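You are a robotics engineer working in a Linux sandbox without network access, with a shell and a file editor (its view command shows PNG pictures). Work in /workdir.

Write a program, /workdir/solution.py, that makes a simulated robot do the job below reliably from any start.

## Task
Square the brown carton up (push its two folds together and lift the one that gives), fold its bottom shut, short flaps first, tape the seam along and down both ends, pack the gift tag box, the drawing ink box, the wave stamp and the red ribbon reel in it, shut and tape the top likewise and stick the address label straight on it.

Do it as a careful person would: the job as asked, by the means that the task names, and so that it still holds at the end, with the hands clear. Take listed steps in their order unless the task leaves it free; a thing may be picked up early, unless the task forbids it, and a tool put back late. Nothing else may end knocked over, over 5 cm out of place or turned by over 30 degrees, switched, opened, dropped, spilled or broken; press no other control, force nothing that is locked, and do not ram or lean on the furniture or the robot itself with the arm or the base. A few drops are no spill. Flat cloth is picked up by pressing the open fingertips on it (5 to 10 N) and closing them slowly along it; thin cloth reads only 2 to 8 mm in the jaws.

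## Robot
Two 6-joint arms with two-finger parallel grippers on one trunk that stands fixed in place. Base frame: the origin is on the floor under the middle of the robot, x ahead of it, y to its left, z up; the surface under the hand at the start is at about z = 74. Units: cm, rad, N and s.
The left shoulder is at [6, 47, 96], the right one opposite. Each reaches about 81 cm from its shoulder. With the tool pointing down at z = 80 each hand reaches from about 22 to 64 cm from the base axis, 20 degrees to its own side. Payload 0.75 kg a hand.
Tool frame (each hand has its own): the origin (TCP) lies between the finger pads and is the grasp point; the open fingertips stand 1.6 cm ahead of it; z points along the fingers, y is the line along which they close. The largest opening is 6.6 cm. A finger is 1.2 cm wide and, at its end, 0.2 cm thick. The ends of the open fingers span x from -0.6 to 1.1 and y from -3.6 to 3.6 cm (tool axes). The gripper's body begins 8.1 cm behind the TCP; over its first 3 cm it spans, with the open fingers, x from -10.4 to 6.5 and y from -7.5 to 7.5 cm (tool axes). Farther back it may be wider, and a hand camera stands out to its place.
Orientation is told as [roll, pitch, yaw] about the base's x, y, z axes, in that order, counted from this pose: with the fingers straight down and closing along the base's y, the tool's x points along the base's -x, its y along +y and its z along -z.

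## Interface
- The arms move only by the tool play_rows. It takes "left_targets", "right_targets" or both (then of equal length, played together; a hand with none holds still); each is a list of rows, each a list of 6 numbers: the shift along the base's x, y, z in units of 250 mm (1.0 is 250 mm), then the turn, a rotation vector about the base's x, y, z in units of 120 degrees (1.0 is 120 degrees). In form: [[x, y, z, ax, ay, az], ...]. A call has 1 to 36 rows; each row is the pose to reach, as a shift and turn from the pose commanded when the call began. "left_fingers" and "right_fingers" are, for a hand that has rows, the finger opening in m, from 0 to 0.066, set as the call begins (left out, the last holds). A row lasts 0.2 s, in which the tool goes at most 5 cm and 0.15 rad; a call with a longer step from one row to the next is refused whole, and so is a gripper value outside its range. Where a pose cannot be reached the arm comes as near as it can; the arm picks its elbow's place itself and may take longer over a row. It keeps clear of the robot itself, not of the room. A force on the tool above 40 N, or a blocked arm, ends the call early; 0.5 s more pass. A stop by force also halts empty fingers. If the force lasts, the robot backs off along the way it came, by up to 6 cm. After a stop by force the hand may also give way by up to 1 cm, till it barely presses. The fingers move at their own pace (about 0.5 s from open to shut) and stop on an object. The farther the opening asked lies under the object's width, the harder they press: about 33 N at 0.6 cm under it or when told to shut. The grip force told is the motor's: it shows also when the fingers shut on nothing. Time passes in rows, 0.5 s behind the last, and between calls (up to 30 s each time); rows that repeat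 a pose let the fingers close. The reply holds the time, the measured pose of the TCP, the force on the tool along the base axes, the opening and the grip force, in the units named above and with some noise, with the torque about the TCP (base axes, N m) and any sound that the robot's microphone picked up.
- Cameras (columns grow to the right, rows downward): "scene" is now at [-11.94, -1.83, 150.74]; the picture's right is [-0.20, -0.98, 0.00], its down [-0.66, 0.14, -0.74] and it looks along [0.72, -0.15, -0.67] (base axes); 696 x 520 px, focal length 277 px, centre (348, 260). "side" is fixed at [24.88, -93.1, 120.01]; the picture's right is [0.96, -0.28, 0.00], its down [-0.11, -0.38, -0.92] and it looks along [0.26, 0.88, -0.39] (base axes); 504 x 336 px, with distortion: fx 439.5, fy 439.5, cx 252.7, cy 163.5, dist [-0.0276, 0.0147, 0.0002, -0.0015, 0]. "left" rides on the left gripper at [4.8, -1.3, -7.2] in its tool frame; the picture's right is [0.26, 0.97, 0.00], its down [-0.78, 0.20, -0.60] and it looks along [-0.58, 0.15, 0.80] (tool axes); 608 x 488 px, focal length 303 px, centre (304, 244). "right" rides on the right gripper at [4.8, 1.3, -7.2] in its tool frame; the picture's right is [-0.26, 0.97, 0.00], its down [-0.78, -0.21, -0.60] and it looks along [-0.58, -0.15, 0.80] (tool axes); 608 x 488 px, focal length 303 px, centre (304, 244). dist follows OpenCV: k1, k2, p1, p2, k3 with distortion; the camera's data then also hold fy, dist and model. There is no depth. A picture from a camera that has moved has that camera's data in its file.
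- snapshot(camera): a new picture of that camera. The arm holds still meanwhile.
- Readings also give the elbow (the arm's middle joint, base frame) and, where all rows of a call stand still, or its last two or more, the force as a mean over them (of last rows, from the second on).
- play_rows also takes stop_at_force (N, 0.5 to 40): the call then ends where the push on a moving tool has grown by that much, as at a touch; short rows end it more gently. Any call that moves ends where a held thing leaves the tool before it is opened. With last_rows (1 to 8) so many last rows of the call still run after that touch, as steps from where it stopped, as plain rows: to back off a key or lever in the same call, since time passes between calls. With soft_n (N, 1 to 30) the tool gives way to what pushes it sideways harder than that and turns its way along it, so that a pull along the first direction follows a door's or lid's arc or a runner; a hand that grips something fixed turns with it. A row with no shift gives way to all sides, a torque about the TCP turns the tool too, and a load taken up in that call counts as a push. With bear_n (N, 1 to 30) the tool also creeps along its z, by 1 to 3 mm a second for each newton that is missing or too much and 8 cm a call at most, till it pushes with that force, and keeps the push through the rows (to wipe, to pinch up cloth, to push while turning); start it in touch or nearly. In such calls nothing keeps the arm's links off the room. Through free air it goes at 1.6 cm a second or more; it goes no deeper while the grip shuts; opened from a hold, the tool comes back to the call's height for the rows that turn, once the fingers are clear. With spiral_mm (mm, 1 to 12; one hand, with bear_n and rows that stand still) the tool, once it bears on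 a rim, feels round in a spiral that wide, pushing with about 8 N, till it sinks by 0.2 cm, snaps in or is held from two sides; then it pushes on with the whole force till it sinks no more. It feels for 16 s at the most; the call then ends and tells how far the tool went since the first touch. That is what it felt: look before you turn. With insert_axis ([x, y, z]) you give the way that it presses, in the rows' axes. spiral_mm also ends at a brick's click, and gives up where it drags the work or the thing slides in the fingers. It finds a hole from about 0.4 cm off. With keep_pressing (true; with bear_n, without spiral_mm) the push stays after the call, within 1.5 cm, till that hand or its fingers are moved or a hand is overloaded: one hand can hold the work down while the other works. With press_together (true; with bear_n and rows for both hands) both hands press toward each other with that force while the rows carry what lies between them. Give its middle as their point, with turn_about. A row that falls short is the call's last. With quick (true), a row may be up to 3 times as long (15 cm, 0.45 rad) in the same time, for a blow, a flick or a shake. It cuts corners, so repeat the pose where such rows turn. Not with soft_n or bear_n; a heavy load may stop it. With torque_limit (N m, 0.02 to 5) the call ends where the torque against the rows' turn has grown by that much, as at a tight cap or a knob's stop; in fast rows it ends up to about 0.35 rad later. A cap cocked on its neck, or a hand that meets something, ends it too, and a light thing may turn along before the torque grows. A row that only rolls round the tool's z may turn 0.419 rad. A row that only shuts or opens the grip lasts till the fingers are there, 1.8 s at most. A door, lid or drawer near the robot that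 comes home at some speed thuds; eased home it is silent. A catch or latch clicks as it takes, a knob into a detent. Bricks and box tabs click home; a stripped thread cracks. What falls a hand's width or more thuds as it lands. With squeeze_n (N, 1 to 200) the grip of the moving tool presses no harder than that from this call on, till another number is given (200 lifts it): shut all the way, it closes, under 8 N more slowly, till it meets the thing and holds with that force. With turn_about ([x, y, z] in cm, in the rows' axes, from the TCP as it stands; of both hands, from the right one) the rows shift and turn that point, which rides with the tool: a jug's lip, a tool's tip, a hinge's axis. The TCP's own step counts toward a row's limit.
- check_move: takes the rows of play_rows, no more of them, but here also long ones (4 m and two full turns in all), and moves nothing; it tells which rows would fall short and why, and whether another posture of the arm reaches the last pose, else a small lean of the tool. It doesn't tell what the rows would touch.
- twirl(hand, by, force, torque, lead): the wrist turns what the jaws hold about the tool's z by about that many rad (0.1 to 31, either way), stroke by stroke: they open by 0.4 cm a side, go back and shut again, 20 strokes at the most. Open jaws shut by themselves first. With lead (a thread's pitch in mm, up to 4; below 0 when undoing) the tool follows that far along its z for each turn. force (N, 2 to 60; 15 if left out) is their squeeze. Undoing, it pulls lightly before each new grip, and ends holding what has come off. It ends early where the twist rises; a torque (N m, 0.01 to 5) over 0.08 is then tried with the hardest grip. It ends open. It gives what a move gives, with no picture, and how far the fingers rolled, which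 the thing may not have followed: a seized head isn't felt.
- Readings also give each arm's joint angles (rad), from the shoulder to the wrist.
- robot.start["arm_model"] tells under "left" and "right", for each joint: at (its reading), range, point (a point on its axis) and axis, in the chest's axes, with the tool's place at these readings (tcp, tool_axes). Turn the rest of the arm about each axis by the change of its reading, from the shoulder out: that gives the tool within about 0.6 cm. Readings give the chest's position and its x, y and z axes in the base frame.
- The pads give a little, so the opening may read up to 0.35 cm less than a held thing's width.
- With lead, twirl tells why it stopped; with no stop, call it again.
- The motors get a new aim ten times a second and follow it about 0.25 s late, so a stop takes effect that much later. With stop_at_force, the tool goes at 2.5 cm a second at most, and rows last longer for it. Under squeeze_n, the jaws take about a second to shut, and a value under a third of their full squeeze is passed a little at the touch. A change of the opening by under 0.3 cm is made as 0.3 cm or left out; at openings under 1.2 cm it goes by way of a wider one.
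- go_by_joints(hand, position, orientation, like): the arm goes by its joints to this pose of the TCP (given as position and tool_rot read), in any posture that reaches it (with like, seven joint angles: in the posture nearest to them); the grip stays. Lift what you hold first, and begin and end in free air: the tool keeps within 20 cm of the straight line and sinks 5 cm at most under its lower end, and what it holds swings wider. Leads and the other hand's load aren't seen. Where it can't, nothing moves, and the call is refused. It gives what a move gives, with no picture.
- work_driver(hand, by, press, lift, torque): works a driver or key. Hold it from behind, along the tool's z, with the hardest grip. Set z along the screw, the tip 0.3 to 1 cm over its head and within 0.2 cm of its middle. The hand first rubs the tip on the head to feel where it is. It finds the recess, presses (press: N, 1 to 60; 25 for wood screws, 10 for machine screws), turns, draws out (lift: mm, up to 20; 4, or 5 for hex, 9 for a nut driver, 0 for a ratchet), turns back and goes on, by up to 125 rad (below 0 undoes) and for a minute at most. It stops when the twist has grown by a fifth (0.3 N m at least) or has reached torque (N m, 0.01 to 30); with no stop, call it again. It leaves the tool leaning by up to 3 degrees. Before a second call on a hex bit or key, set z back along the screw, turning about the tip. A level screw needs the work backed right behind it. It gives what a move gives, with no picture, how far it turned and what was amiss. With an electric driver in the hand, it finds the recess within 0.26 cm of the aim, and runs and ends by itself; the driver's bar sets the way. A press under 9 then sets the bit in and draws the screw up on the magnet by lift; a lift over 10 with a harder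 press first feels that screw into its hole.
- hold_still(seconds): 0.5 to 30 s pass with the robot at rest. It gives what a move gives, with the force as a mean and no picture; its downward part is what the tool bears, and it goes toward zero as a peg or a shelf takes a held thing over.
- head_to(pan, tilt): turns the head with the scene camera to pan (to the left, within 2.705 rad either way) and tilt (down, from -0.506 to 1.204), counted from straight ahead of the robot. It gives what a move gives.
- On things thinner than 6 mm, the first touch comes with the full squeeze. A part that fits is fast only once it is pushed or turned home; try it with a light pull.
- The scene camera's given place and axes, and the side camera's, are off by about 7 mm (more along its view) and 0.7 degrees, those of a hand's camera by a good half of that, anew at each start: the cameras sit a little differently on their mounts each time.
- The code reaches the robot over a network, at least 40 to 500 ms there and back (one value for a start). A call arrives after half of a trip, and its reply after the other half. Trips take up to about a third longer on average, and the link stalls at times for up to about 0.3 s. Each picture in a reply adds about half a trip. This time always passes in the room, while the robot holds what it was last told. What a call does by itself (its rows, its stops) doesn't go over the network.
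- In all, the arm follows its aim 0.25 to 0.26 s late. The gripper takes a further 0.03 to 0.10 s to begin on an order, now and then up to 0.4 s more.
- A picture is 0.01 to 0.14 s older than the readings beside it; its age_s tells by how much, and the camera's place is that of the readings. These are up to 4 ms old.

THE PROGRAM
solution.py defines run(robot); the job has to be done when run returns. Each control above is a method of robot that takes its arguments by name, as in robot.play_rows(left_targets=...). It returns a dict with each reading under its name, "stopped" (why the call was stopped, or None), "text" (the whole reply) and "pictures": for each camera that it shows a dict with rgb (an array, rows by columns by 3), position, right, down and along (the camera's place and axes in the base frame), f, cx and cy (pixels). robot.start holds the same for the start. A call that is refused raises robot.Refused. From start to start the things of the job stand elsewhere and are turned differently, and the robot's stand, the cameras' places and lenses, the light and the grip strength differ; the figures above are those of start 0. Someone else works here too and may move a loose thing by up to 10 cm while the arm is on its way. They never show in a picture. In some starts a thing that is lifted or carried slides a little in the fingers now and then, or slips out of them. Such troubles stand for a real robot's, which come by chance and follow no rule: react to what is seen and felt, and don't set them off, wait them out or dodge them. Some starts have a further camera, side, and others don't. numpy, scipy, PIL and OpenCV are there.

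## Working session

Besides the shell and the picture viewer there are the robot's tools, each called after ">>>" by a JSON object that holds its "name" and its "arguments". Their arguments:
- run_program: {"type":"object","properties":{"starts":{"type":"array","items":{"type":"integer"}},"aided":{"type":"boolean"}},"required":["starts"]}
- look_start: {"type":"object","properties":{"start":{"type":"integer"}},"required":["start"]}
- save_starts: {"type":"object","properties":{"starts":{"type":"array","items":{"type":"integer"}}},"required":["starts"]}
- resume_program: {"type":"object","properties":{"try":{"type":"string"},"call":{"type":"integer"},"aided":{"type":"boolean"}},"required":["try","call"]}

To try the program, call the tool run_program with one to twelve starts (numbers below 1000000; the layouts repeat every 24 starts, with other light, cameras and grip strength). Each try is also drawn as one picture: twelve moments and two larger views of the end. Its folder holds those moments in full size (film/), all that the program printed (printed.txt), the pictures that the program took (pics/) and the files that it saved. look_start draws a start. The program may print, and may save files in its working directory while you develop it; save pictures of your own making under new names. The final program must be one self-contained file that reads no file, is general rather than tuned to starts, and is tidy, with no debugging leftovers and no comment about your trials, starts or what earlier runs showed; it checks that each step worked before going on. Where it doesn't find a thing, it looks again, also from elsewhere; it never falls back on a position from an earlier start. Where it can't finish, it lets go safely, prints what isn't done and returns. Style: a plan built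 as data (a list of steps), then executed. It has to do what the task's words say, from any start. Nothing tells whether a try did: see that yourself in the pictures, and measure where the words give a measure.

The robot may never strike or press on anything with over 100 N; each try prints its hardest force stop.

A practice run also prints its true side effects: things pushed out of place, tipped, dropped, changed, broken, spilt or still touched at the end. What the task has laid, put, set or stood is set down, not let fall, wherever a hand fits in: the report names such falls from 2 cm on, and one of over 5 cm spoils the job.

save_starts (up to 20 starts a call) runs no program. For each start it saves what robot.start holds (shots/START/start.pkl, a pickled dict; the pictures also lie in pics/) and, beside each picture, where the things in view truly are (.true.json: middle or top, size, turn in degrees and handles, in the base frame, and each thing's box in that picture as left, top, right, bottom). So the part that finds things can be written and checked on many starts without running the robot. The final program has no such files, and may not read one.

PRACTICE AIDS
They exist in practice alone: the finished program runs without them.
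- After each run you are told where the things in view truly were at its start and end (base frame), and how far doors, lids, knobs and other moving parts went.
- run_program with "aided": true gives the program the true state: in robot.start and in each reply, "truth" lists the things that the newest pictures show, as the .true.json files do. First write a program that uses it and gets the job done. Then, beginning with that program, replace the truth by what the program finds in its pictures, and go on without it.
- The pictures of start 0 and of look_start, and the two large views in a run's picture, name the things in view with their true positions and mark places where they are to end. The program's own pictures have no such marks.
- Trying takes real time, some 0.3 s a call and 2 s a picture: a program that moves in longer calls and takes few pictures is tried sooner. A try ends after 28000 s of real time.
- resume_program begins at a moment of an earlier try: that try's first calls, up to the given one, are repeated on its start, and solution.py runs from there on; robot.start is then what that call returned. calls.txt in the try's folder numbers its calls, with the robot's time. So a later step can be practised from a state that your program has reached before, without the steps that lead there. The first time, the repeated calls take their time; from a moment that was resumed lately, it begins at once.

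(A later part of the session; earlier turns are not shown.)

```bash
cd /workdir; ls; wc -l src/*.py dev/*.py tmp/*.py; cat b.sh; cat src/a_geometry.py src/b_arms.py
```

```text
b.sh
dev
pics
runs
shots
solution.py
src
start0
tmp
   121 src/a_geometry.py
   325 src/b_arms.py
   274 src/c_vision.py
    95 src/d_things.py
   174 src/e_job.py
   282 src/f_handling.py
   410 src/g_carton.py
   342 src/h_tape.py
    58 src/z_plan.py
   113 dev/harness.py
    12 tmp/a.py
    42 tmp/camfit.py
    36 tmp/e.py
     8 tmp/fv.py
     7 tmp/g1.py
     5 tmp/g2.py
    11 tmp/g3.py
    24 tmp/lay.py
    44 tmp/lib.py
    46 tmp/mock.py
    14 tmp/mont.py
    14 tmp/ortho.py
    15 tmp/s.py
     9 tmp/sub.py
    11 tmp/summ.py
    34 tmp/t.py
    12 tmp/t1.py
    13 tmp/t2.py
     7 tmp/t3.py
     5 tmp/t4.py
    10 tmp/t5.py
    24 tmp/t6.py
    14 tmp/t7.py
    19 tmp/t8.py
    15 tmp/up.py
    17 tmp/v.py
     6 tmp/x.py
  2668 total
#!/bin/bash
# b.sh            final build;   b.sh 'python config'   dev build
cd /workdir
cat src/*.py > solution.py
if [ $# -gt 0 ]; then cat dev/harness.py >> solution.py; for a in "$@"; do if [ -f "$a" ]; then cat "$a" >> solution.py; else echo "$a" >> solution.py; fi; done; fi
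python3 -c "exec(compile(open('/workdir/solution.py').read(),'solution.py','exec'))" && wc -l solution.py
"""Square up, fold, tape, pack, shut and label a carton with two arms.

Lengths are in cm and forces in N.  Headings, tilts and flap angles are in degrees, joint angles in rad.
"""
import itertools
import math
import re
from dataclasses import dataclass, field

import cv2
import numpy as np
from scipy.optimize import least_squares
from scipy.spatial.transform import Rotation

# ---------------------------------------------------------------- geometry

UP = np.array([0.0, 0.0, 1.0])
NONE = np.zeros(3)
TABLE = 74.0
TOOL_DOWN = np.diag([-1.0, 1.0, -1.0])
TIP = 1.6


class Trouble(Exception):
    """A step did not go as planned."""


def vec(*values):
    return np.array(values, float)


def norm(v):
    return float(np.linalg.norm(v))


def unit(v):
    return v / norm(v)


def sind(degrees):
    return math.sin(math.radians(degrees))


def cosd(degrees):
    return math.cos(math.radians(degrees))


def wrap(degrees, period=360):
    return (degrees + period / 2) % period - period / 2


def level(heading):
    """The level unit vector with this heading."""
    return vec(cosd(heading), sind(heading), 0)


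def heading_of(v):
    return math.degrees(math.atan2(v[1], v[0]))


def at_height(point, z):
    return vec(point[0], point[1], z)


def rot_y(a):
    c, s = math.cos(a), math.sin(a)
    return np.array([[c, 0, s], [0, 1.0, 0], [-s, 0, c]])


def rot_z(a):
    c, s = math.cos(a), math.sin(a)
    return np.array([[c, -s, 0], [s, c, 0], [0, 0, 1.0]])


def yawed(degrees):
    return rot_z(math.radians(degrees))


def exp_rot(v):
    return cv2.Rodrigues(np.asarray(v, float))[0]


def log_rot(matrix):
    return Rotation.from_matrix(matrix).as_rotvec()


def about(axis, degrees):
    return exp_rot(axis * math.radians(degrees))


def aim(heading, tilt, roll=0.0):
    """Tool axes that lean from straight down toward a heading, then roll about the fingers."""
    return yawed(heading) @ rot_y(math.radians(180 - tilt)) @ yawed(roll)


def tip_at(point, axes):
    """The tool pose that puts the fingertips at a point."""
    return point - axes[:, 2] * TIP, axes


def shifted(pose, shift):
    return pose[0] + shift, pose[1]


def gap(a, b):
    """The distance and the angle between two poses."""
    return norm(a[0] - b[0]), math.acos(np.clip((np.sum(a[1] * b[1]) - 1) / 2, -1, 1))


def between(a, b, count):
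    """Evenly spaced poses after a, up to b."""
    turn = log_rot(b[1] @ a[1].T)
    return [(a[0] + (b[0] - a[0]) * i / count, exp_rot(turn * i / count) @ a[1]) for i in range(1, count + 1)]


def cuboid(xs, ys, zs):
    return np.array([[x, y, z] for x in xs for y in ys for z in zs], float)


def drum(x, y, radius, zs, sides=20):
    return np.array([[x + radius * cosd(a), y + radius * sind(a), z] for a in np.arange(sides) * 360 / sides for z in zs])


# ---------------------------------------------------------------- the arms

HANDS = ('left', 'right')
OTHER = {'left': 'right', 'right': 'left'}
UPPER_ARM, FOREARM, WRIST, ELBOW_BEND = 30.594, 30.0, 20.0, 0.1974
LOW_STOPS = vec(-3.054, -1.815, 0.62, -3.054, -1.832, -3.054)
HIGH_STOPS = vec(3.054, 1.2217, 3.106, 3.054, 2.199, 3.054)
TRAILING = vec(1.5, 10, 7, 3, 3, 4) / 1000
STIFFNESS = vec(86, 270, 225, 35, 75, 20) * 100
WIDEST = 6.6
HAND_HULL = np.vstack([cuboid((0,), (-3.6, 3.6), (TIP,)), cuboid((-2.2, 2.2), (-8, 8), (-6.5, -9.5)),
                       cuboid((6.5,), (-3, 3), (-7, -9)), cuboid((-10.4,), (-2.5, 2.5), (-10, -13.5)),
                       cuboid((-3, 3), (-3, 3), (-WRIST,))])


class Slipped(Trouble):
    """What the fingers held has left them."""


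def joint_room(joints):
    return float(min((joints - LOW_STOPS).min(), (HIGH_STOPS - joints).min()))


class Arm:
    """One arm's kinematics, its latest readings and what it has been told.

    A pose is (TCP, tool axes).  load: the corners of what is held; bearing: where pushes act; both in the tool's axes.
    """

    def __init__(self, name):
        self.name, self.sense = name, -1.0 if name == 'left' else 1.0
        self.shoulder, self.offset = vec(6, -47 * self.sense, 96), NONE
        self.pose = self.goal = self.sent = self.joints = self.aimed = self.force = self.width = None
        self.trim = self.push = self.local = self.usual = NONE
        self.lag = np.zeros(6)
        self.load, self.bearing = None, NONE

    def read(self, reply):
        turn = Rotation.from_euler('xyz', reply[f'{self.name}_tool_rot']).as_matrix()
        self.pose = vec(*reply[f'{self.name}_position']) + self.offset, turn @ TOOL_DOWN
        self.joints = np.delete(vec(*reply[f'{self.name}_joint angles']), 2)
        self.force, self.width = vec(*reply[f'{self.name}_contact_force']), reply[f'{self.name}_gripper_width']

    def rest(self):
        """Take the measured pose for the commanded one."""
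        self.goal, self.sent, self.aimed = self.pose, self.pose, self.joints
        self.trim = self.push = NONE

    def seen_off(self, by):
        """The hand has been seen so far from where it was thought to be."""
        self.offset, self.shoulder = self.offset + by, self.shoulder + by
        self.pose, self.goal, self.sent = (shifted(pose, by) for pose in (self.pose, self.goal, self.sent))

    def seen_off_here(self, by):
        """The same, but only till the hand travels elsewhere."""
        self.seen_off(by)
        self.local = self.local + by

    def chain(self, joints):
        """The pose, the elbow, the wrist and the axes of the six joints."""
        waist = rot_z(self.sense * joints[0])
        elbow = self.shoulder + waist @ rot_y(joints[1] + ELBOW_BEND)[:, 2] * UPPER_ARM
        forearm = waist @ rot_y(joints[1] + joints[2])
        wrist = elbow + forearm[:, 2] * FOREARM
        rolled = forearm @ rot_z(self.sense * joints[3])
        axes = rolled @ rot_y(joints[4]) @ rot_z(self.sense * joints[5])
        pins = [self.sense * UP, waist[:, 1], waist[:, 1], self.sense * forearm[:, 2], rolled[:, 1], self.sense * axes[:, 2]]
        return (wrist + axes[:, 2] * WRIST, axes), elbow, wrist, np.array(pins)

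    def postures(self, pose):
        """Both sets of joint angles that give a pose, whatever the joints' stops."""
        x, y, z = pose[0] - pose[1][:, 2] * WRIST - self.shoulder
        span = math.sqrt(x * x + y * y + z * z)
        if not 5 < span < UPPER_ARM + FOREARM - 0.01:
            return []
        waist, slope = math.atan2(y, x), math.atan2(math.hypot(x, y), z)
        upper = slope - math.acos((UPPER_ARM ** 2 + span ** 2 - FOREARM ** 2) / (2 * UPPER_ARM * span)) - ELBOW_BEND
        fore = slope + math.acos((FOREARM ** 2 + span ** 2 - UPPER_ARM ** 2) / (2 * FOREARM * span))
        m = (rot_z(waist) @ rot_y(fore)).T @ pose[1]
        bend = math.acos(min(1.0, max(-1.0, m[2, 2])))
        return [vec(self.sense * waist, upper, fore - upper, self.sense * math.atan2(k * m[1, 2], k * m[0, 2]),
                    k * bend, self.sense * math.atan2(k * m[2, 1], -k * m[2, 0])) for k in (1, -1)]

    def nearest(self, pose, joints):
        return min(self.postures(pose), key=lambda q: abs(q - joints)[3:5].sum(), default=None)

    def room_along(self, joints, path):
        """The least distance from the joints' stops and from a straight wrist along a path; below 0 if it is not possible."""
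        room, last = joint_room(joints), path[0]
        for pose in path[1:]:
            distance, angle = gap(last, pose)
            for part in between(last, pose, math.ceil(max(distance / 4, angle / 0.15, 1))):
                following = self.nearest(part, joints)
                if following is None or abs(following - joints).max() > 0.9:
                    return -1.0
                joints, room = following, min(room, joint_room(following), abs(following[4]) - 0.1)
            last = pose
        return room

    def posture_for(self, path):
        """The room along a path and the joint angles to begin it with."""
        options = [(self.room_along(q, path), q) for q in self.postures(path[0])]
        return max(options, key=lambda o: min(o[0], 0.25) + 0.1 * (o[1][4] > 0) * (o[0] > 0.05), default=(-1.0, None))

    def commands(self, path, push):
        """What to command so that the soft joints follow a path and press with a force: (pose, joints' state) a row."""
        lag, last, rows = self.lag, self.aimed, []
        for i, pose in enumerate(path):
            joints = self.nearest(shifted(pose, self.trim), last)
            if joints is None or joint_room(joints) < min(-0.1, joint_room(last) - 1e-6) or abs(joints - last).max() > 0.7:
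                raise Trouble(f'the {self.name} arm cannot follow its path at {np.round(pose[0])}')
            lag, last = np.clip(lag + (joints - last) / 0.012, -1, 1), joints
            (tcp, axes), elbow, wrist, pins = self.chain(joints)
            levers = np.cross(pins, tcp - np.array([self.shoulder, self.shoulder, elbow, wrist, wrist, wrist]))
            yielding = (levers + np.cross(pins, axes @ self.bearing)) / STIFFNESS[:, None]
            upper, fore, hand = np.diff([self.shoulder, elbow, wrist, tcp], axis=0) @ np.cross(pins[1], UP) / (30, 30, 20)
            sag = vec(0, 12 * upper + 11 * fore + 3 * hand, 6 * fore + 3 * hand, -0.55 * levers[3, 2], -0.25 * levers[4, 2], 0) / 1000
            force = self.push + (push - self.push) * min(1, (i + 1) / min(len(path), 4))
            rows.append((self.chain(joints + TRAILING * lag - sag + yielding @ force)[0], (lag, joints)))
        return rows

    def raised(self, pose, floor):
        """The pose lifted till hand and load clear a height, and drawn in if the arm is too short for that."""
        hull = HAND_HULL if self.load is None else np.vstack([HAND_HULL, self.load])
        tcp = pose[0] + UP * max(0.0, floor - pose[0][2] - (hull @ pose[1][2]).min())
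        out = tcp - pose[1][:, 2] * WRIST - self.shoulder
        if tcp[2] > pose[0][2] and norm(out) > 58:
            tcp = tcp - unit(at_height(out, 0)) * (norm(out[:2]) - math.sqrt(58 ** 2 - out[2] ** 2))
        return tcp, pose[1]

    def sweep(self, first, last, floor):
        """A path that is straight in the joints but keeps above a height."""
        for count in range(2, 120):
            path = [self.chain(first + (last - first) * i / count)[0] for i in range(count + 1)]
            steps = np.array([gap(a, b) for a, b in zip(path, path[1:])]).max(0)
            if steps[0] < 4.4 and steps[1] < 0.135 and abs(last - first).max() / count < 0.2:
                break
        return [self.raised(pose, floor) for pose in path[1:]]


class Motion:
    """Moves the two arms along paths."""

    def __init__(self, robot):
        self.robot = robot
        self.left, self.right = Arm('left'), Arm('right')
        self.arms = {'left': self.left, 'right': self.right}
        self.heard = []
        self.read(robot.start)
        for arm in self.arms.values():
            arm.rest()

    def read(self, reply):
        for arm in self.arms.values():
            arm.read(reply)
        self.heard += str(reply.get('heard') or '').replace(',', ' ').split()

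    def play(self, paths, fingers=None, push=None, **options):
        """Play one path for each named hand, a pose a row."""
        count = max(map(len, paths.values()))
        paths = {hand: path + path[-1:] * (count - len(path)) for hand, path in paths.items()}
        push = {hand: (push or {}).get(hand, self.arms[hand].push) for hand in paths}
        options.update({f'{hand}_fingers': min(width, WIDEST) / 100 for hand, width in (fingers or {}).items()})
        for _ in range(8):
            paths = self._play_till_stop(paths, push, options)
            if not paths:
                return
        raise Trouble('the arm stops again and again')

    def _play_till_stop(self, paths, push, options):
        """Returns what is left of the paths after a harmless stop."""
        arms = [self.arms[hand] for hand in paths]
        rows, last = [], [arm.sent for arm in arms]
        for i, row in enumerate(zip(*(arm.commands(paths[arm.name], push[arm.name]) for arm in arms))):
            steps = np.array([gap(a, b[0]) for a, b in zip(last, row)]).max(0)
            parts = math.ceil(max(steps[0] / 4.9, steps[1] / 0.147, 1))
            rows += [(i, poses, [state for _, state in row]) for poses in zip(*(between(a, b[0], parts) for a, b in zip(last, row)))]
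            last = rows[-1][1]
        for first in range(0, len(rows), 36):
            chunk = rows[first:first + 36]
            targets = {f'{arm.name}_targets': [[*((poses[k][0] - arm.sent[0]) / 25).tolist(),
                                                *(log_rot(poses[k][1] @ arm.sent[1].T) * 1.5 / math.pi).tolist()]
                                               for _, poses, _ in chunk] for k, arm in enumerate(arms)}
            reply = self.robot.play_rows(**targets, **options)
            self.read(reply)
            short = [key for key in reply if 'out of reach' in key]
            if reply['stopped'] or short:
                for arm in arms:
                    arm.rest()
                why = reply['stopped'] or short[0]
                if 'left the tool' not in why:
                    raise Trouble(why)
                if any(arm.load is not None and (len(arms) == 1 or f'{arm.name} hand' in why) for arm in arms):
                    raise Slipped(why)
                row = int((re.findall(r'row (\d+)', why) or [1])[0])
                return {hand: path[chunk[min(row, len(chunk)) - 1][0]:] for hand, path in paths.items()}
            for arm, pose, state in zip(arms, *chunk[-1][1:]):
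                arm.goal, arm.sent, arm.push = paths[arm.name][chunk[-1][0]], pose, push[arm.name]
                arm.lag, arm.aimed = state
        return None

    def move(self, ways, speed=15.0, spin=0.6, hold=0, **options):
        """Go straight through a pose or a list of poses with each named hand, both in step."""
        ways = {hand: way if isinstance(way, list) else [way] for hand, way in ways.items()}
        paths = {hand: [self.arms[hand].goal] for hand in ways}
        for k in range(max(map(len, ways.values()))):
            ends = {hand: way[min(k, len(way) - 1)] for hand, way in ways.items()}
            distance, angle = np.array([gap(paths[hand][-1], ends[hand]) for hand in ways]).max(0)
            count = math.ceil(max(distance / speed * 5, angle / spin * 5, 1) - 1e-6)
            for hand in ways:
                paths[hand] += between(paths[hand][-1], ends[hand], count)
        self.play({hand: path[1:] + path[-1:] * hold for hand, path in paths.items()}, **options)

    def shift(self, hand, by, **options):
        self.move({hand: shifted(self.arms[hand].goal, by)}, **options)

    def stay(self, hands, rows=3, **options):
        self.play({hand: [self.arms[hand].goal] * rows for hand in hands}, **options)

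    def grip(self, hand, width, rows=4, **options):
        self.stay([hand], rows, fingers={hand: width}, **options)

    def settle(self, *hands, within=0.25):
        """In free air: trim the command till the hands read where they are meant to be."""
        for _ in range(3):
            off = [arm for arm in map(self.arms.get, hands) if norm(arm.goal[0] - arm.pose[0]) > within]
            if not off:
                return
            for arm in off:
                arm.trim = arm.trim + 0.8 * np.clip(arm.goal[0] - arm.pose[0], -1.5, 1.5)
            self.stay([arm.name for arm in off], 2)

    def descend(self, hand, pose):
        """Go down to a pose step by step; False, and up again, if something is in the way."""
        arm = self.arms[hand]
        first = arm.goal
        for count, stage in enumerate(between(first, pose, math.ceil(gap(first, pose)[0]))):
            step, before = arm.goal[0][2] - stage[0][2], arm.pose[0][2]
            self.move({hand: stage}, speed=6)
            behind = arm.pose[0][2] - stage[0][2]
            if count == 0:
                arm.trim = arm.trim - UP * np.clip(behind - 0.15, 0, 0.6)
            elif before - arm.pose[0][2] < 0.4 * step and behind > 0.85:
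                self.move({hand: first})
                return False
        return True

    def lower(self, hand, pose):
        """Go down to a pose in small steps, but no farther than the hand follows."""
        arm = self.arms[hand]
        for stage in between(arm.goal, pose, math.ceil(gap(arm.goal, pose)[0] / 0.6)):
            before = arm.pose[0][2]
            self.move({hand: stage}, speed=3, hold=1)
            if before - arm.pose[0][2] < 0.2 and arm.pose[0][2] - stage[0][2] > 0.4:
                return False
        return True

    def feel(self, poses):
        """Lower each hand from above its pose in small steps till it sinks no more; returns how far above the pose it is then."""
        depth = dict.fromkeys(poses, -0.9)
        self.move({hand: shifted(pose, UP * 0.9) for hand, pose in poses.items()}, speed=4, hold=1)
        sinking = list(poses)
        while sinking:
            before = {hand: self.arms[hand].pose[0][2] for hand in sinking}
            for hand in sinking:
                depth[hand] += 0.45
            self.move({hand: shifted(poses[hand], -UP * depth[hand]) for hand in sinking}, speed=2.5, hold=1)
            sinking = [hand for hand in sinking if before[hand] - self.arms[hand].pose[0][2] > 0.15
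                       or self.arms[hand].pose[0][2] - self.arms[hand].goal[0][2] < 0.1]
            if max(depth.values()) > 2.6:
                raise Trouble('nothing is felt under the fingers')
        log('felt', *[f'{h} {depth[h]:.1f} {self.arms[h].pose[0][2] - poses[h][0][2]:.2f}' for h in poses])
        return {hand: self.arms[hand].pose[0][2] - pose[0][2] for hand, pose in poses.items()}

    def press(self, poses, force):
        """Feel for what lies under each hand at its pose and press on it."""
        heights = self.feel(poses)
        for hand, height in heights.items():
            self.arms[hand].seen_off_here(-UP * height)
        self.move(poses, speed=3, hold=1, push=dict.fromkeys(poses, -UP * force))
        return heights

    def by_joints(self, arm, pose, joints):
        turn = Rotation.from_matrix(pose[1] @ TOOL_DOWN).as_euler('xyz')
        reply = self.robot.go_by_joints(hand=arm.name, position=(pose[0] - arm.offset).tolist(), orientation=turn.tolist(),
                                        like=np.insert(joints, 2, 0).tolist())
        self.read(reply)
        arm.rest()
        if reply['stopped']:
            raise Trouble(reply['stopped'])
        arm.goal, arm.sent, arm.aimed = pose, pose, arm.nearest(pose, arm.joints)

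    def lift(self, hands, floor, push=None):
        """Ease off and rise till these hands clear a height."""
        arms = [self.arms[hand] for hand in hands]
        ups = {arm.name: arm.raised(arm.goal, floor) for arm in arms}
        push = {hand: (push or {}).get(hand, NONE) for hand in hands}
        if any(gap(ups[arm.name], arm.goal)[0] > 0.2 or norm(arm.push - push[arm.name]) > 0 for arm in arms):
            self.move(ups, speed=18, push=push)

    def travel(self, ways, floor, fingers=None, speed=15.0, push=None):
        """Up, across above a height and down to the first pose of each way, in a posture that can go on along that way."""
        ways = {hand: way if isinstance(way, list) else [way] for hand, way in ways.items()}
        self.lift(list(ways), floor, push)
        paths = {}
        for hand, way in ways.items():
            arm = self.arms[hand]
            arm.seen_off_here(-arm.local)
            arm.trim, above = NONE, arm.raised(way[0], floor)
            room, joints = arm.posture_for([above] + way)
            if room < -0.05:
                raise Trouble(f'the {hand} hand cannot reach {np.round(way[0][0])}')
            present = arm.nearest(arm.goal, arm.joints)
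            if present[4] * joints[4] < 0 or min(abs(present[4]), abs(joints[4])) < 0.12:
                self.lift([hand], floor + 7, push)
                above = arm.raised(above, floor + 7)
                self.by_joints(arm, above, arm.nearest(above, joints))
                paths[hand] = [above]
            else:
                paths[hand] = arm.sweep(present, joints, floor)
        self.play(paths, fingers, push)
        if any(gap(self.arms[hand].goal, way[0])[0] > 0.05 for hand, way in ways.items()):
            self.move({hand: way[0] for hand, way in ways.items()}, speed)
```

```bash
cd /workdir; cat src/c_vision.py src/d_things.py
```

```text
# ---------------------------------------------------------------- pictures

# Hues as (log red/green, log blue/green), counted from the hue of the table top.
HUES = {'card': (0.26, -0.30), 'cream': (0.12, -0.17), 'tape': (0.48, -0.85), 'yellow': (0.24, -1.15),
        'teal': (-0.70, 0.06), 'blue': (-0.48, 0.46), 'navy': (-0.20, 0.52), 'red': (1.10, 0.05)}


def ramp(values, low, high):
    return np.clip((values - low) / (high - low), 0, 1)


def sample(image, pixels):
    pixels = pixels.astype(np.float32)
    return cv2.remap(image, pixels[..., 0], pixels[..., 1], cv2.INTER_LINEAR, borderMode=cv2.BORDER_CONSTANT)


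class Picture:
    """One picture, its camera's place, and how much each pixel looks like each paint."""

    def __init__(self, raw, known_table=None):
        self.eye = vec(*raw['position'])
        self.axes = Rotation.from_matrix(np.column_stack([raw['right'], raw['down'], raw['along']])).as_matrix()
        self.focal, self.centre = raw['f'], vec(raw['cx'], raw['cy'])
        self.rgb = cv2.GaussianBlur(np.asarray(raw['rgb'], np.float32), (0, 0), 0.6)
        logs = np.log(self.rgb + 8)
        hue = np.dstack([logs[..., 0] - logs[..., 1], logs[..., 2] - logs[..., 1]])
        self.table = self._table_colour(hue) or known_table or (-0.055, -0.04, 160.0)
        self.hue = hue - np.float32(self.table[:2])
        self.light = self.rgb.max(2) / self.table[2]
        pale = np.linalg.norm(self.hue - np.float32([0.05, 0]), axis=2) < 0.17
        self.clear = 1 - ((self.light < 0.5) & pale | (self.light < 0.14)).astype(np.float32)
        self.paints = {}

    def _table_colour(self, hue):
        rows, cols = np.mgrid[0:hue.shape[0]:3, 0:hue.shape[1]:3].reshape(2, -1)
        x, y, _ = self.onto(np.column_stack([cols, rows]), TABLE).T
        hues, green = hue[rows, cols], self.rgb[rows, cols, 1]
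        keep = (abs(x - 51) < 17) & (abs(y + 40) < 56) & (green > 70) & (abs(hues - [-0.06, -0.045]).max(1) < 0.11)
        if keep.sum() < 300:
            return None
        hues, green = hues[keep], green[keep]
        middle = np.median(hues, 0)
        for radius in (0.05, 0.035, 0.03):
            near = np.linalg.norm(hues - middle, axis=1) < max(radius, np.linalg.norm(hues - middle, axis=1).min() + 0.01)
            middle = np.median(hues[near], 0)
        return float(middle[0]), float(middle[1]), float(np.percentile(green[near], 80))

    def hidden_only_by(self, parts):
        """Take dark places outside these convex parts for shadows, not for the robot."""
        self.clear = np.maximum(self.clear, 1 - stencil([self.project(part) for part in parts], self.clear.shape))

    def project(self, points):
        local = (points - self.eye) @ self.axes
        return local[..., :2] / np.maximum(local[..., 2:], 0.5) * self.focal + self.centre

    def onto(self, pixels, z):
        """Where the rays through these pixels meet a level plane."""
        rays = np.column_stack([(pixels - self.centre) / self.focal, np.ones(len(pixels))]) @ self.axes.T
        return self.eye + rays * ((z - self.eye[2]) / np.minimum(rays[:, 2:], -1e-3))

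    def paint(self, names):
        """From 0 to 1 for each pixel: does it bear one of these paints?"""
        if names == 'robot':
            return ramp(self.light, 0.5, 0.27)
        if names not in self.paints:
            self.paints[names] = (np.max([self._likeness(name) for name in names.split()], 0) * self.clear).astype(np.float32)
        return self.paints[names]

    def _likeness(self, name):
        red, blue = self.hue[..., 0], self.hue[..., 1]
        if name == 'white':
            bright = np.maximum(ramp(self.light, 1.12, 1.3), ramp(red, 0.025, 0.06) * ramp(self.light, 0.55, 0.75))
            return bright * (abs(red - 0.06) < 0.16) * (abs(blue - 0.02) < 0.1)
        if name == 'table':
            return ramp(np.hypot(red, blue), 0.07, 0.035) * (self.light < 1.25)
        size = math.hypot(*HUES[name])
        a, b = vec(*HUES[name]) / size
        along, across = (red * a + blue * b) / size, abs(red * b - blue * a)
        likeness = ramp(along, 0.15, 0.85) * ramp(across - 0.22 * along * size, 0.09, 0.04)
        if name == 'tape':
            likeness *= ramp(along, 0.55, 0.7)
        if name == 'cream':
            likeness *= ramp(self.light, 0.95, 1.15) * ramp(along, 1.9, 1.5)
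        return likeness

    def top_view(self, image, middle, reach, z, cell):
        """A square of a level plane as seen from above; rows run along x and columns along y."""
        steps = np.arange(-round(reach / cell), round(reach / cell) + 1) * cell
        x, y = np.meshgrid(middle[0] + steps, middle[1] + steps, indexing='ij')
        return sample(image, self.project(np.dstack([x, y, np.full_like(x, z)])))


# A shape is a function from a vector of parameters to a list of (paints, corners of a convex part).
# The first of a part's paints is the one that tells it from other things.  A part without paints only hides others.

def stencil(outlines, size):
    mask = np.zeros(size, np.uint8)
    for outline in outlines:
        hull = cv2.convexHull(np.clip(outline * 16, -1e6, 1e6).astype(np.int32))
        cv2.fillConvexPoly(mask, hull, 1, shift=4)
    return mask


def search(picture, shape, guess, reach, turns):
    """Slide a shape's outline over the table for each turn; its parameters begin with x, y and yaw."""
    guess = np.array(guess, float)
    corners = np.vstack([part for _, part in shape(guess)])
    z = corners[:, 2].mean()
    radius = np.linalg.norm(picture.onto(picture.project(corners), z)[:, :2] - guess[:2], axis=1).max() * 1.15 + 2
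    cell = float(np.clip(radius / 30, 0.25, 0.6))
    half = round(min(radius, 45) / cell)
    views = {}
    best = (-9.0, guess)
    for turn in turns:
        trial = guess + np.eye(len(guess))[2] * turn
        parts, score, area = shape(trial), 0, 0
        for names in {names for names, _ in parts}:
            if names not in views:
                views[names] = [picture.top_view(image, guess, half * cell + reach, z, cell)
                                for image in (picture.paint(names), picture.paint(names.split()[0]), picture.clear)]
            like, key, clear = views[names]
            flat = [(picture.onto(picture.project(p), z)[:, :2] - guess[:2])[:, ::-1] / cell + half for n, p in parts if n == names]
            inside = stencil(flat, (2 * half + 1,) * 2).astype(np.float32)
            around = cv2.dilate(inside, np.ones((9, 9))) - inside
            score = score + cv2.matchTemplate(0.6 * like + 1.4 * key - 0.5 * clear - 0.2, inside, cv2.TM_CCORR)
            score = score - 0.6 * cv2.matchTemplate(like, around, cv2.TM_CCORR)
            area += inside.sum()
        row, col = np.unravel_index(score.argmax(), score.shape)
        if score[row, col] / max(area, 1) > best[0]:
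            trial[:2] += (vec(row, col) - (score.shape[0] - 1) / 2) * cell
            best = (score[row, col] / max(area, 1), trial)
    return best[1]


def outline_samples(picture, parts):
    """Points on the outline of each paint: two corner numbers, the share between them, the outward normal."""
    pixels = [picture.project(part) for _, part in parts]
    hulls = [cv2.convexHull(p.astype(np.float32), returnPoints=False)[:, 0] for p in pixels]
    sides = []
    for p, hull in zip(pixels, hulls):
        along = np.roll(p[hull], -1, 0) - p[hull]
        length = np.linalg.norm(along, axis=1) + 1e-9
        sides.append((length, along[:, ::-1] * [1, -1] / length[:, None]))
    spacing = max(1.2, sum(length.clip(0, 900).sum() for length, _ in sides) / (250 * len(parts) ** 0.5))
    samples, first = {}, 0
    for k, ((names, _), p, hull, (length, normals)) in enumerate(zip(parts, pixels, hulls, sides)):
        counts = np.round(length.clip(0, 900) / spacing).astype(int)
        side = np.repeat(np.arange(len(hull)), counts)
        share = (np.arange(len(side)) - np.repeat(np.cumsum(counts) - counts, counts) + 0.5) / counts[side]
        a, b = hull[side], np.roll(hull, -1)[side]
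        beyond = p[a] + (p[b] - p[a]) * share[:, None] + normals[side] * 0.7
        free = np.full(len(side), bool(names))
        for j, (other, _) in enumerate(parts):
            if j != k and other in (names, ''):
                free &= (np.einsum('sij,ij->si', beyond[:, None] - pixels[j][hulls[j]], sides[j][1]) > 0).any(1)
        samples.setdefault(names, []).append(np.column_stack([a + first, b + first, share, normals[side]])[free])
        first += len(p)
    return {names: np.vstack(rows) for names, rows in samples.items()}


def on_outline(pixels, rows):
    a, b = pixels[rows[:, 0].astype(int)], pixels[rows[:, 1].astype(int)]
    return a + (b - a) * rows[:, 2:3]


def best_shift(picture, parts, names, reach):
    """The level shift at which the parts' outline parts a paint from the rest best, and the contrast there."""
    corners = np.vstack([part for _, part in parts])
    rows = outline_samples(picture, parts)[names]
    if len(rows) < 8:
        return NONE, 0.0
    steps = np.arange(-reach, reach + 0.01, 0.15)
    shifts = np.array([(x, y, 0) for x in steps for y in steps])
    points = on_outline(picture.project(corners), rows) + (picture.project(corners[0] + shifts) - picture.project(corners[0]))[:, None]
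    inside, outside, farther = (sample(picture.paint(names), points + rows[:, 3:] * by).mean(1) for by in (-1.3, 1.3, 4))
    contrast = inside - 0.6 * outside - 0.4 * farther
    best = (contrast - 0.1 * (shifts ** 2).sum(1) / reach ** 2).argmax()
    return shifts[best], float(contrast[best])


def edge_offsets(picture, names, points, normals, width, on_dark):
    """How far along each normal the paint ends (nan where it does not), and whether that place is in plain view."""
    steps = np.arange(-width - 2, width + 2.01, 0.5)
    line = points[:, None] + normals[:, None] * steps[:, None]
    like, rgb, clear = (sample(image, line) for image in (picture.paint(names), picture.rgb, picture.clear))
    drop = like[:, :-8] - like[:, 8:]
    slope = np.linalg.norm(rgb[:, 3:-5] - rgb[:, 5:-3], axis=2)
    strength = slope * ramp(drop, 0.25, 0.7) * np.exp(-0.4 * (steps[4:-4] / width) ** 2)
    rows = np.arange(len(points))
    peak = strength[:, 1:-1].argmax(1) + 1
    before, top, after = (strength[rows, peak + k] for k in (-1, 0, 1))
    offset = steps[4:-4][peak] + 0.5 * np.clip((before - after) / np.minimum(2 * (before - 2 * top + after), -1e-6), -0.5, 0.5)
    found = (top > 2) & (drop[rows, peak] > 0.35)
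    middle = len(steps) // 2
    shown = (clear[:, middle - 4] > 0.5) | (names == 'robot')
    if not on_dark:
        found &= clear[rows, peak + 8] > 0.5
        shown &= clear[:, middle + 4] > 0.5
    return np.where(found, offset, np.nan), shown


def band_offset(picture, paint, point, across, width):
    """How far across from a point the middle of a painted band lies; None unless it is seen in its full width."""
    steps = np.arange(-width / 2 - 4, width / 2 + 4, 0.1)
    like = sample(picture.paint(paint), picture.project(point + steps[:, None] * across)[None])[0]
    for first, last in steps[np.flatnonzero(np.diff(np.r_[0, like[1:-1] > 0.5, 0]))].reshape(-1, 2):
        if abs(last - first - width) < 0.8:
            return (first + last) / 2 + 0.05
    return None


@dataclass
class Fit:
    values: np.ndarray
    edges: float
    fill: float
    shown: float

    @property
    def good(self):
        return self.edges > 0.5 and self.fill > 0.4 and self.shown > 0.3


def refine(picture, shape, guess, spread, slack=1.5, on_dark=False):
    """Move a shape's outline onto the picture's edges.  spread: how far each parameter may be from the guess."""
    guess, spread = np.array(guess, float), np.array(spread, float)
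    free = spread > 0

    def corners(step):
        values = guess.copy()
        values[free] += step * spread[free]
        return values, picture.project(np.vstack([part for _, part in shape(values)]))

    step, hits, shown = np.zeros(free.sum()), 0, np.zeros(1, bool)
    scale = picture.focal / norm(shape(guess)[0][1].mean(0) - picture.eye)
    fine = max(1.0, 0.12 * scale)
    for share in (1, 1, 0.6, 0.4, 0.25, 0.15):
        width = round(max(2 * fine, slack * scale * share))
        values, pixels = corners(step)
        found, shown = [], []
        for names, rows in outline_samples(picture, shape(values)).items():
            if len(rows):
                offset, plain = edge_offsets(picture, names, on_outline(pixels, rows), rows[:, 3:], width, on_dark)
                found.append(np.column_stack([rows, offset])[np.isfinite(offset)])
                shown += list(plain)
        if sum(map(len, found)) < 8:
            return Fit(values, 0.0, 0.0, 0.0)
        rows = np.vstack(found)
        base = on_outline(pixels, rows)
        slopes = np.column_stack([((on_outline(corners(step + 1e-3 * one)[1], rows) - base) * rows[:, 3:5]).sum(1) * 1e3
                                  for one in np.eye(len(step))])
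        change = np.zeros_like(step)
        for _ in range(6):
            miss = rows[:, 5] - slopes @ change
            weight = 1 / (1 + (miss / max(0.6 * fine, width * 0.35)) ** 2) ** 2 / (2 * fine) ** 2
            change = np.linalg.solve(slopes.T * weight @ slopes + np.eye(len(step)), slopes.T * weight @ rows[:, 5] - step)
        step = step + change
        hits = (abs(rows[:, 5] - slopes @ change) < 1.2 * fine).sum()
    values = corners(step)[0]
    parts, like, area = shape(values), 0.0, 1e-6
    for names in {names for names, _ in parts if names}:
        inside = stencil([picture.project(p) for n, p in parts if n == names], picture.clear.shape)
        like += (picture.paint(names) * inside).sum()
        area += (np.maximum(picture.clear, names == 'robot') * inside).sum()
    return Fit(values, min(1.0, hits / max(sum(shown), 8)), float(like / area), float(np.mean(shown)))


def locate(picture, shape, guess, reach, turns, spread, on_dark=False):
    """Search for a shape within reach of a guess, then fit it."""
    rough = search(picture, shape, guess, reach, turns)
    if norm(rough[:2] - guess[:2]) > 3:
        rough = search(picture, shape, rough, 3, np.array(turns) - (rough[2] - guess[2]))
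    return refine(picture, shape, rough, spread, on_dark=on_dark)

# ---------------------------------------------------------------- the things of the job

LENGTH, WIDTH, BOARD, FLAP = 20.0, 14.0, 0.35, 7.05
LONG_HINGE, SHORT_HINGE = 5.07, 4.68
LABEL_HEIGHT = 81.5


@dataclass(frozen=True)
class Goods:
    name: str
    size: tuple
    paints: str
    period: int
    depth: float


GIFT = Goods('gift tag box', (9.0, 5.2, 3.0), 'teal white', 180, 1.9)
INK = Goods('drawing ink box', (4.2, 4.2, 5.5), 'yellow navy', 90, 2.4)
STAMP = Goods('wave stamp', (6.4, 4.0, 2.7), 'cream card', 180, 1.7)
REEL = Goods('red ribbon reel', (5.2, 5.2, 2.4), 'red white', 15, 1.6)
GOODS = (GIFT, INK, STAMP, REEL)


def placed(points, values, z=0.0):
    return points @ yawed(values[2]).T + vec(values[0], values[1], z)


def goods_shape(goods):
    """Parameters: x, y, yaw, height of the foot."""
    a, b, c = goods.size
    body = drum(0, 0, a / 2, (0, c)) if goods is REEL else cuboid((-a / 2, a / 2), (-b / 2, b / 2), (0, c))
    return lambda values: [(goods.paints, placed(body, values, values[3]))]


def label_shape(values):
    """Parameters: x, y, heading of the long side, height."""
    return [('white', placed(cuboid((-5.7, 5.7), (-3.8, 3.8), (0,)), values, values[3]))]


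GUN_PARTS = [('blue', cuboid((-6.55, 6.55), (-1.05, 1.05), (-1.4, 1.4))), ('tape blue', drum(12.45, 2.7, 5.3, (-2.5, 2.5))),
             ('blue navy', drum(12.45, 2.7, 3.6, (2.5,)))]
GUN_MIDDLE = TABLE + 2.9


def gun_shape(values):
    """The tape gun on its side.  Parameters: x, y, heading and height of the handle."""
    return [(names, placed(part, values, values[3])) for names, part in GUN_PARTS]


FINGER_END = cuboid((-0.3, 0.85), (0, 0.2), (TIP,))
FINGERTIP = [('robot', np.vstack([FINGER_END, cuboid((-0.65, 1.55), (0, 1.26), (-1.5,))]))]
FINGER = [('robot', np.vstack([FINGER_END, cuboid((-2.1, 1.95), (0.85, 2.4), (-3.6,))])),
          ('', np.vstack([cuboid((-2.2, 2.1), (0.5, 2.5), (-3.5,)), cuboid((-2.2, 2.4), (0, 3.2), (-7,))]))]
HAND_BODY = [cuboid((-2.4, 2.4), (-8, 8), (-7, -10)), cuboid((3, 7), (-3.2, 3.2), (-6.5, -10.5)),
             cuboid((-10.4, 3), (-3, 3), (-9.5, -WRIST))]


def hand_shape(axes, width, from_afar):
    """The fingers as the scene camera or the hand's own camera sees them.  Parameters: the TCP."""
    parts = [(names, (part + vec(0, width / 2, 0)) * (1, side, 1)) for names, part in (FINGER if from_afar else FINGERTIP) for side in (1, -1)]
    parts += [('', part) for part in HAND_BODY if from_afar]
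    return lambda values: [(names, values + part @ axes.T) for names, part in parts]


def panel(a, b, across, outward):
    return np.array([p + q + r for p in (a, b) for q in (NONE, across) for r in (NONE, outward * BOARD)])


def tube_shape(values):
    """The carton on its side.  Parameters: x, y of the lower wall, heading of the flaps, angle of the side walls, height."""
    lean = vec(0, -cosd(values[3]), sind(values[3])) * WIDTH + UP * 0.1
    left, right = vec(0, LENGTH / 2, BOARD), vec(0, -LENGTH / 2, BOARD)
    outward = np.cross(lean, vec(1, 0, 0)) / WIDTH
    walls = [(left, right, -UP, LONG_HINGE), (left + lean, right + lean, UP, LONG_HINGE),
             (left, left + lean, outward, SHORT_HINGE), (right, right + lean, -outward, SHORT_HINGE)]
    return [('card', placed(panel(a - vec(hinge + FLAP, 0, 0), b - vec(hinge + FLAP, 0, 0), vec(2 * (hinge + FLAP), 0, 0), n), values, values[4]))
            for a, b, n, hinge in walls]


def box_shape(middle_height):
    """The standing carton.  Parameters: x, y, heading of its length, skew, then how far the upper flaps
    are folded in: left and right long flap, front and back short flap."""
    def shape(values):
        along, across = vec(1, 0, 0), vec(sind(values[3]), cosd(values[3]), 0)
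        sides = [(across * sign * WIDTH / 2, along * LENGTH, vec(0, sign, 0), LONG_HINGE) for sign in (1, -1)]
        sides += [(along * sign * LENGTH / 2, across * WIDTH, np.cross(across, UP) * sign, SHORT_HINGE) for sign in (1, -1)]
        parts = [panel(-along * LENGTH / 2 - across * WIDTH / 2, along * LENGTH / 2 - across * WIDTH / 2, across * WIDTH, UP)
                 + UP * (TABLE - middle_height)] if middle_height < TABLE + FLAP else []
        for (middle, span, outward, hinge), fold in zip(sides, values[4:8]):
            a, b = middle - span / 2 + UP * hinge, middle + span / 2 + UP * hinge
            parts.append(panel(a, b, UP * (TABLE - middle_height - hinge), outward))
            parts.append(panel(a, b, (UP * cosd(fold) - outward * sind(fold)) * FLAP, outward * cosd(fold) + UP * sind(fold)))
        return [('card', placed(part, values, middle_height)) for part in parts]
    return shape
```

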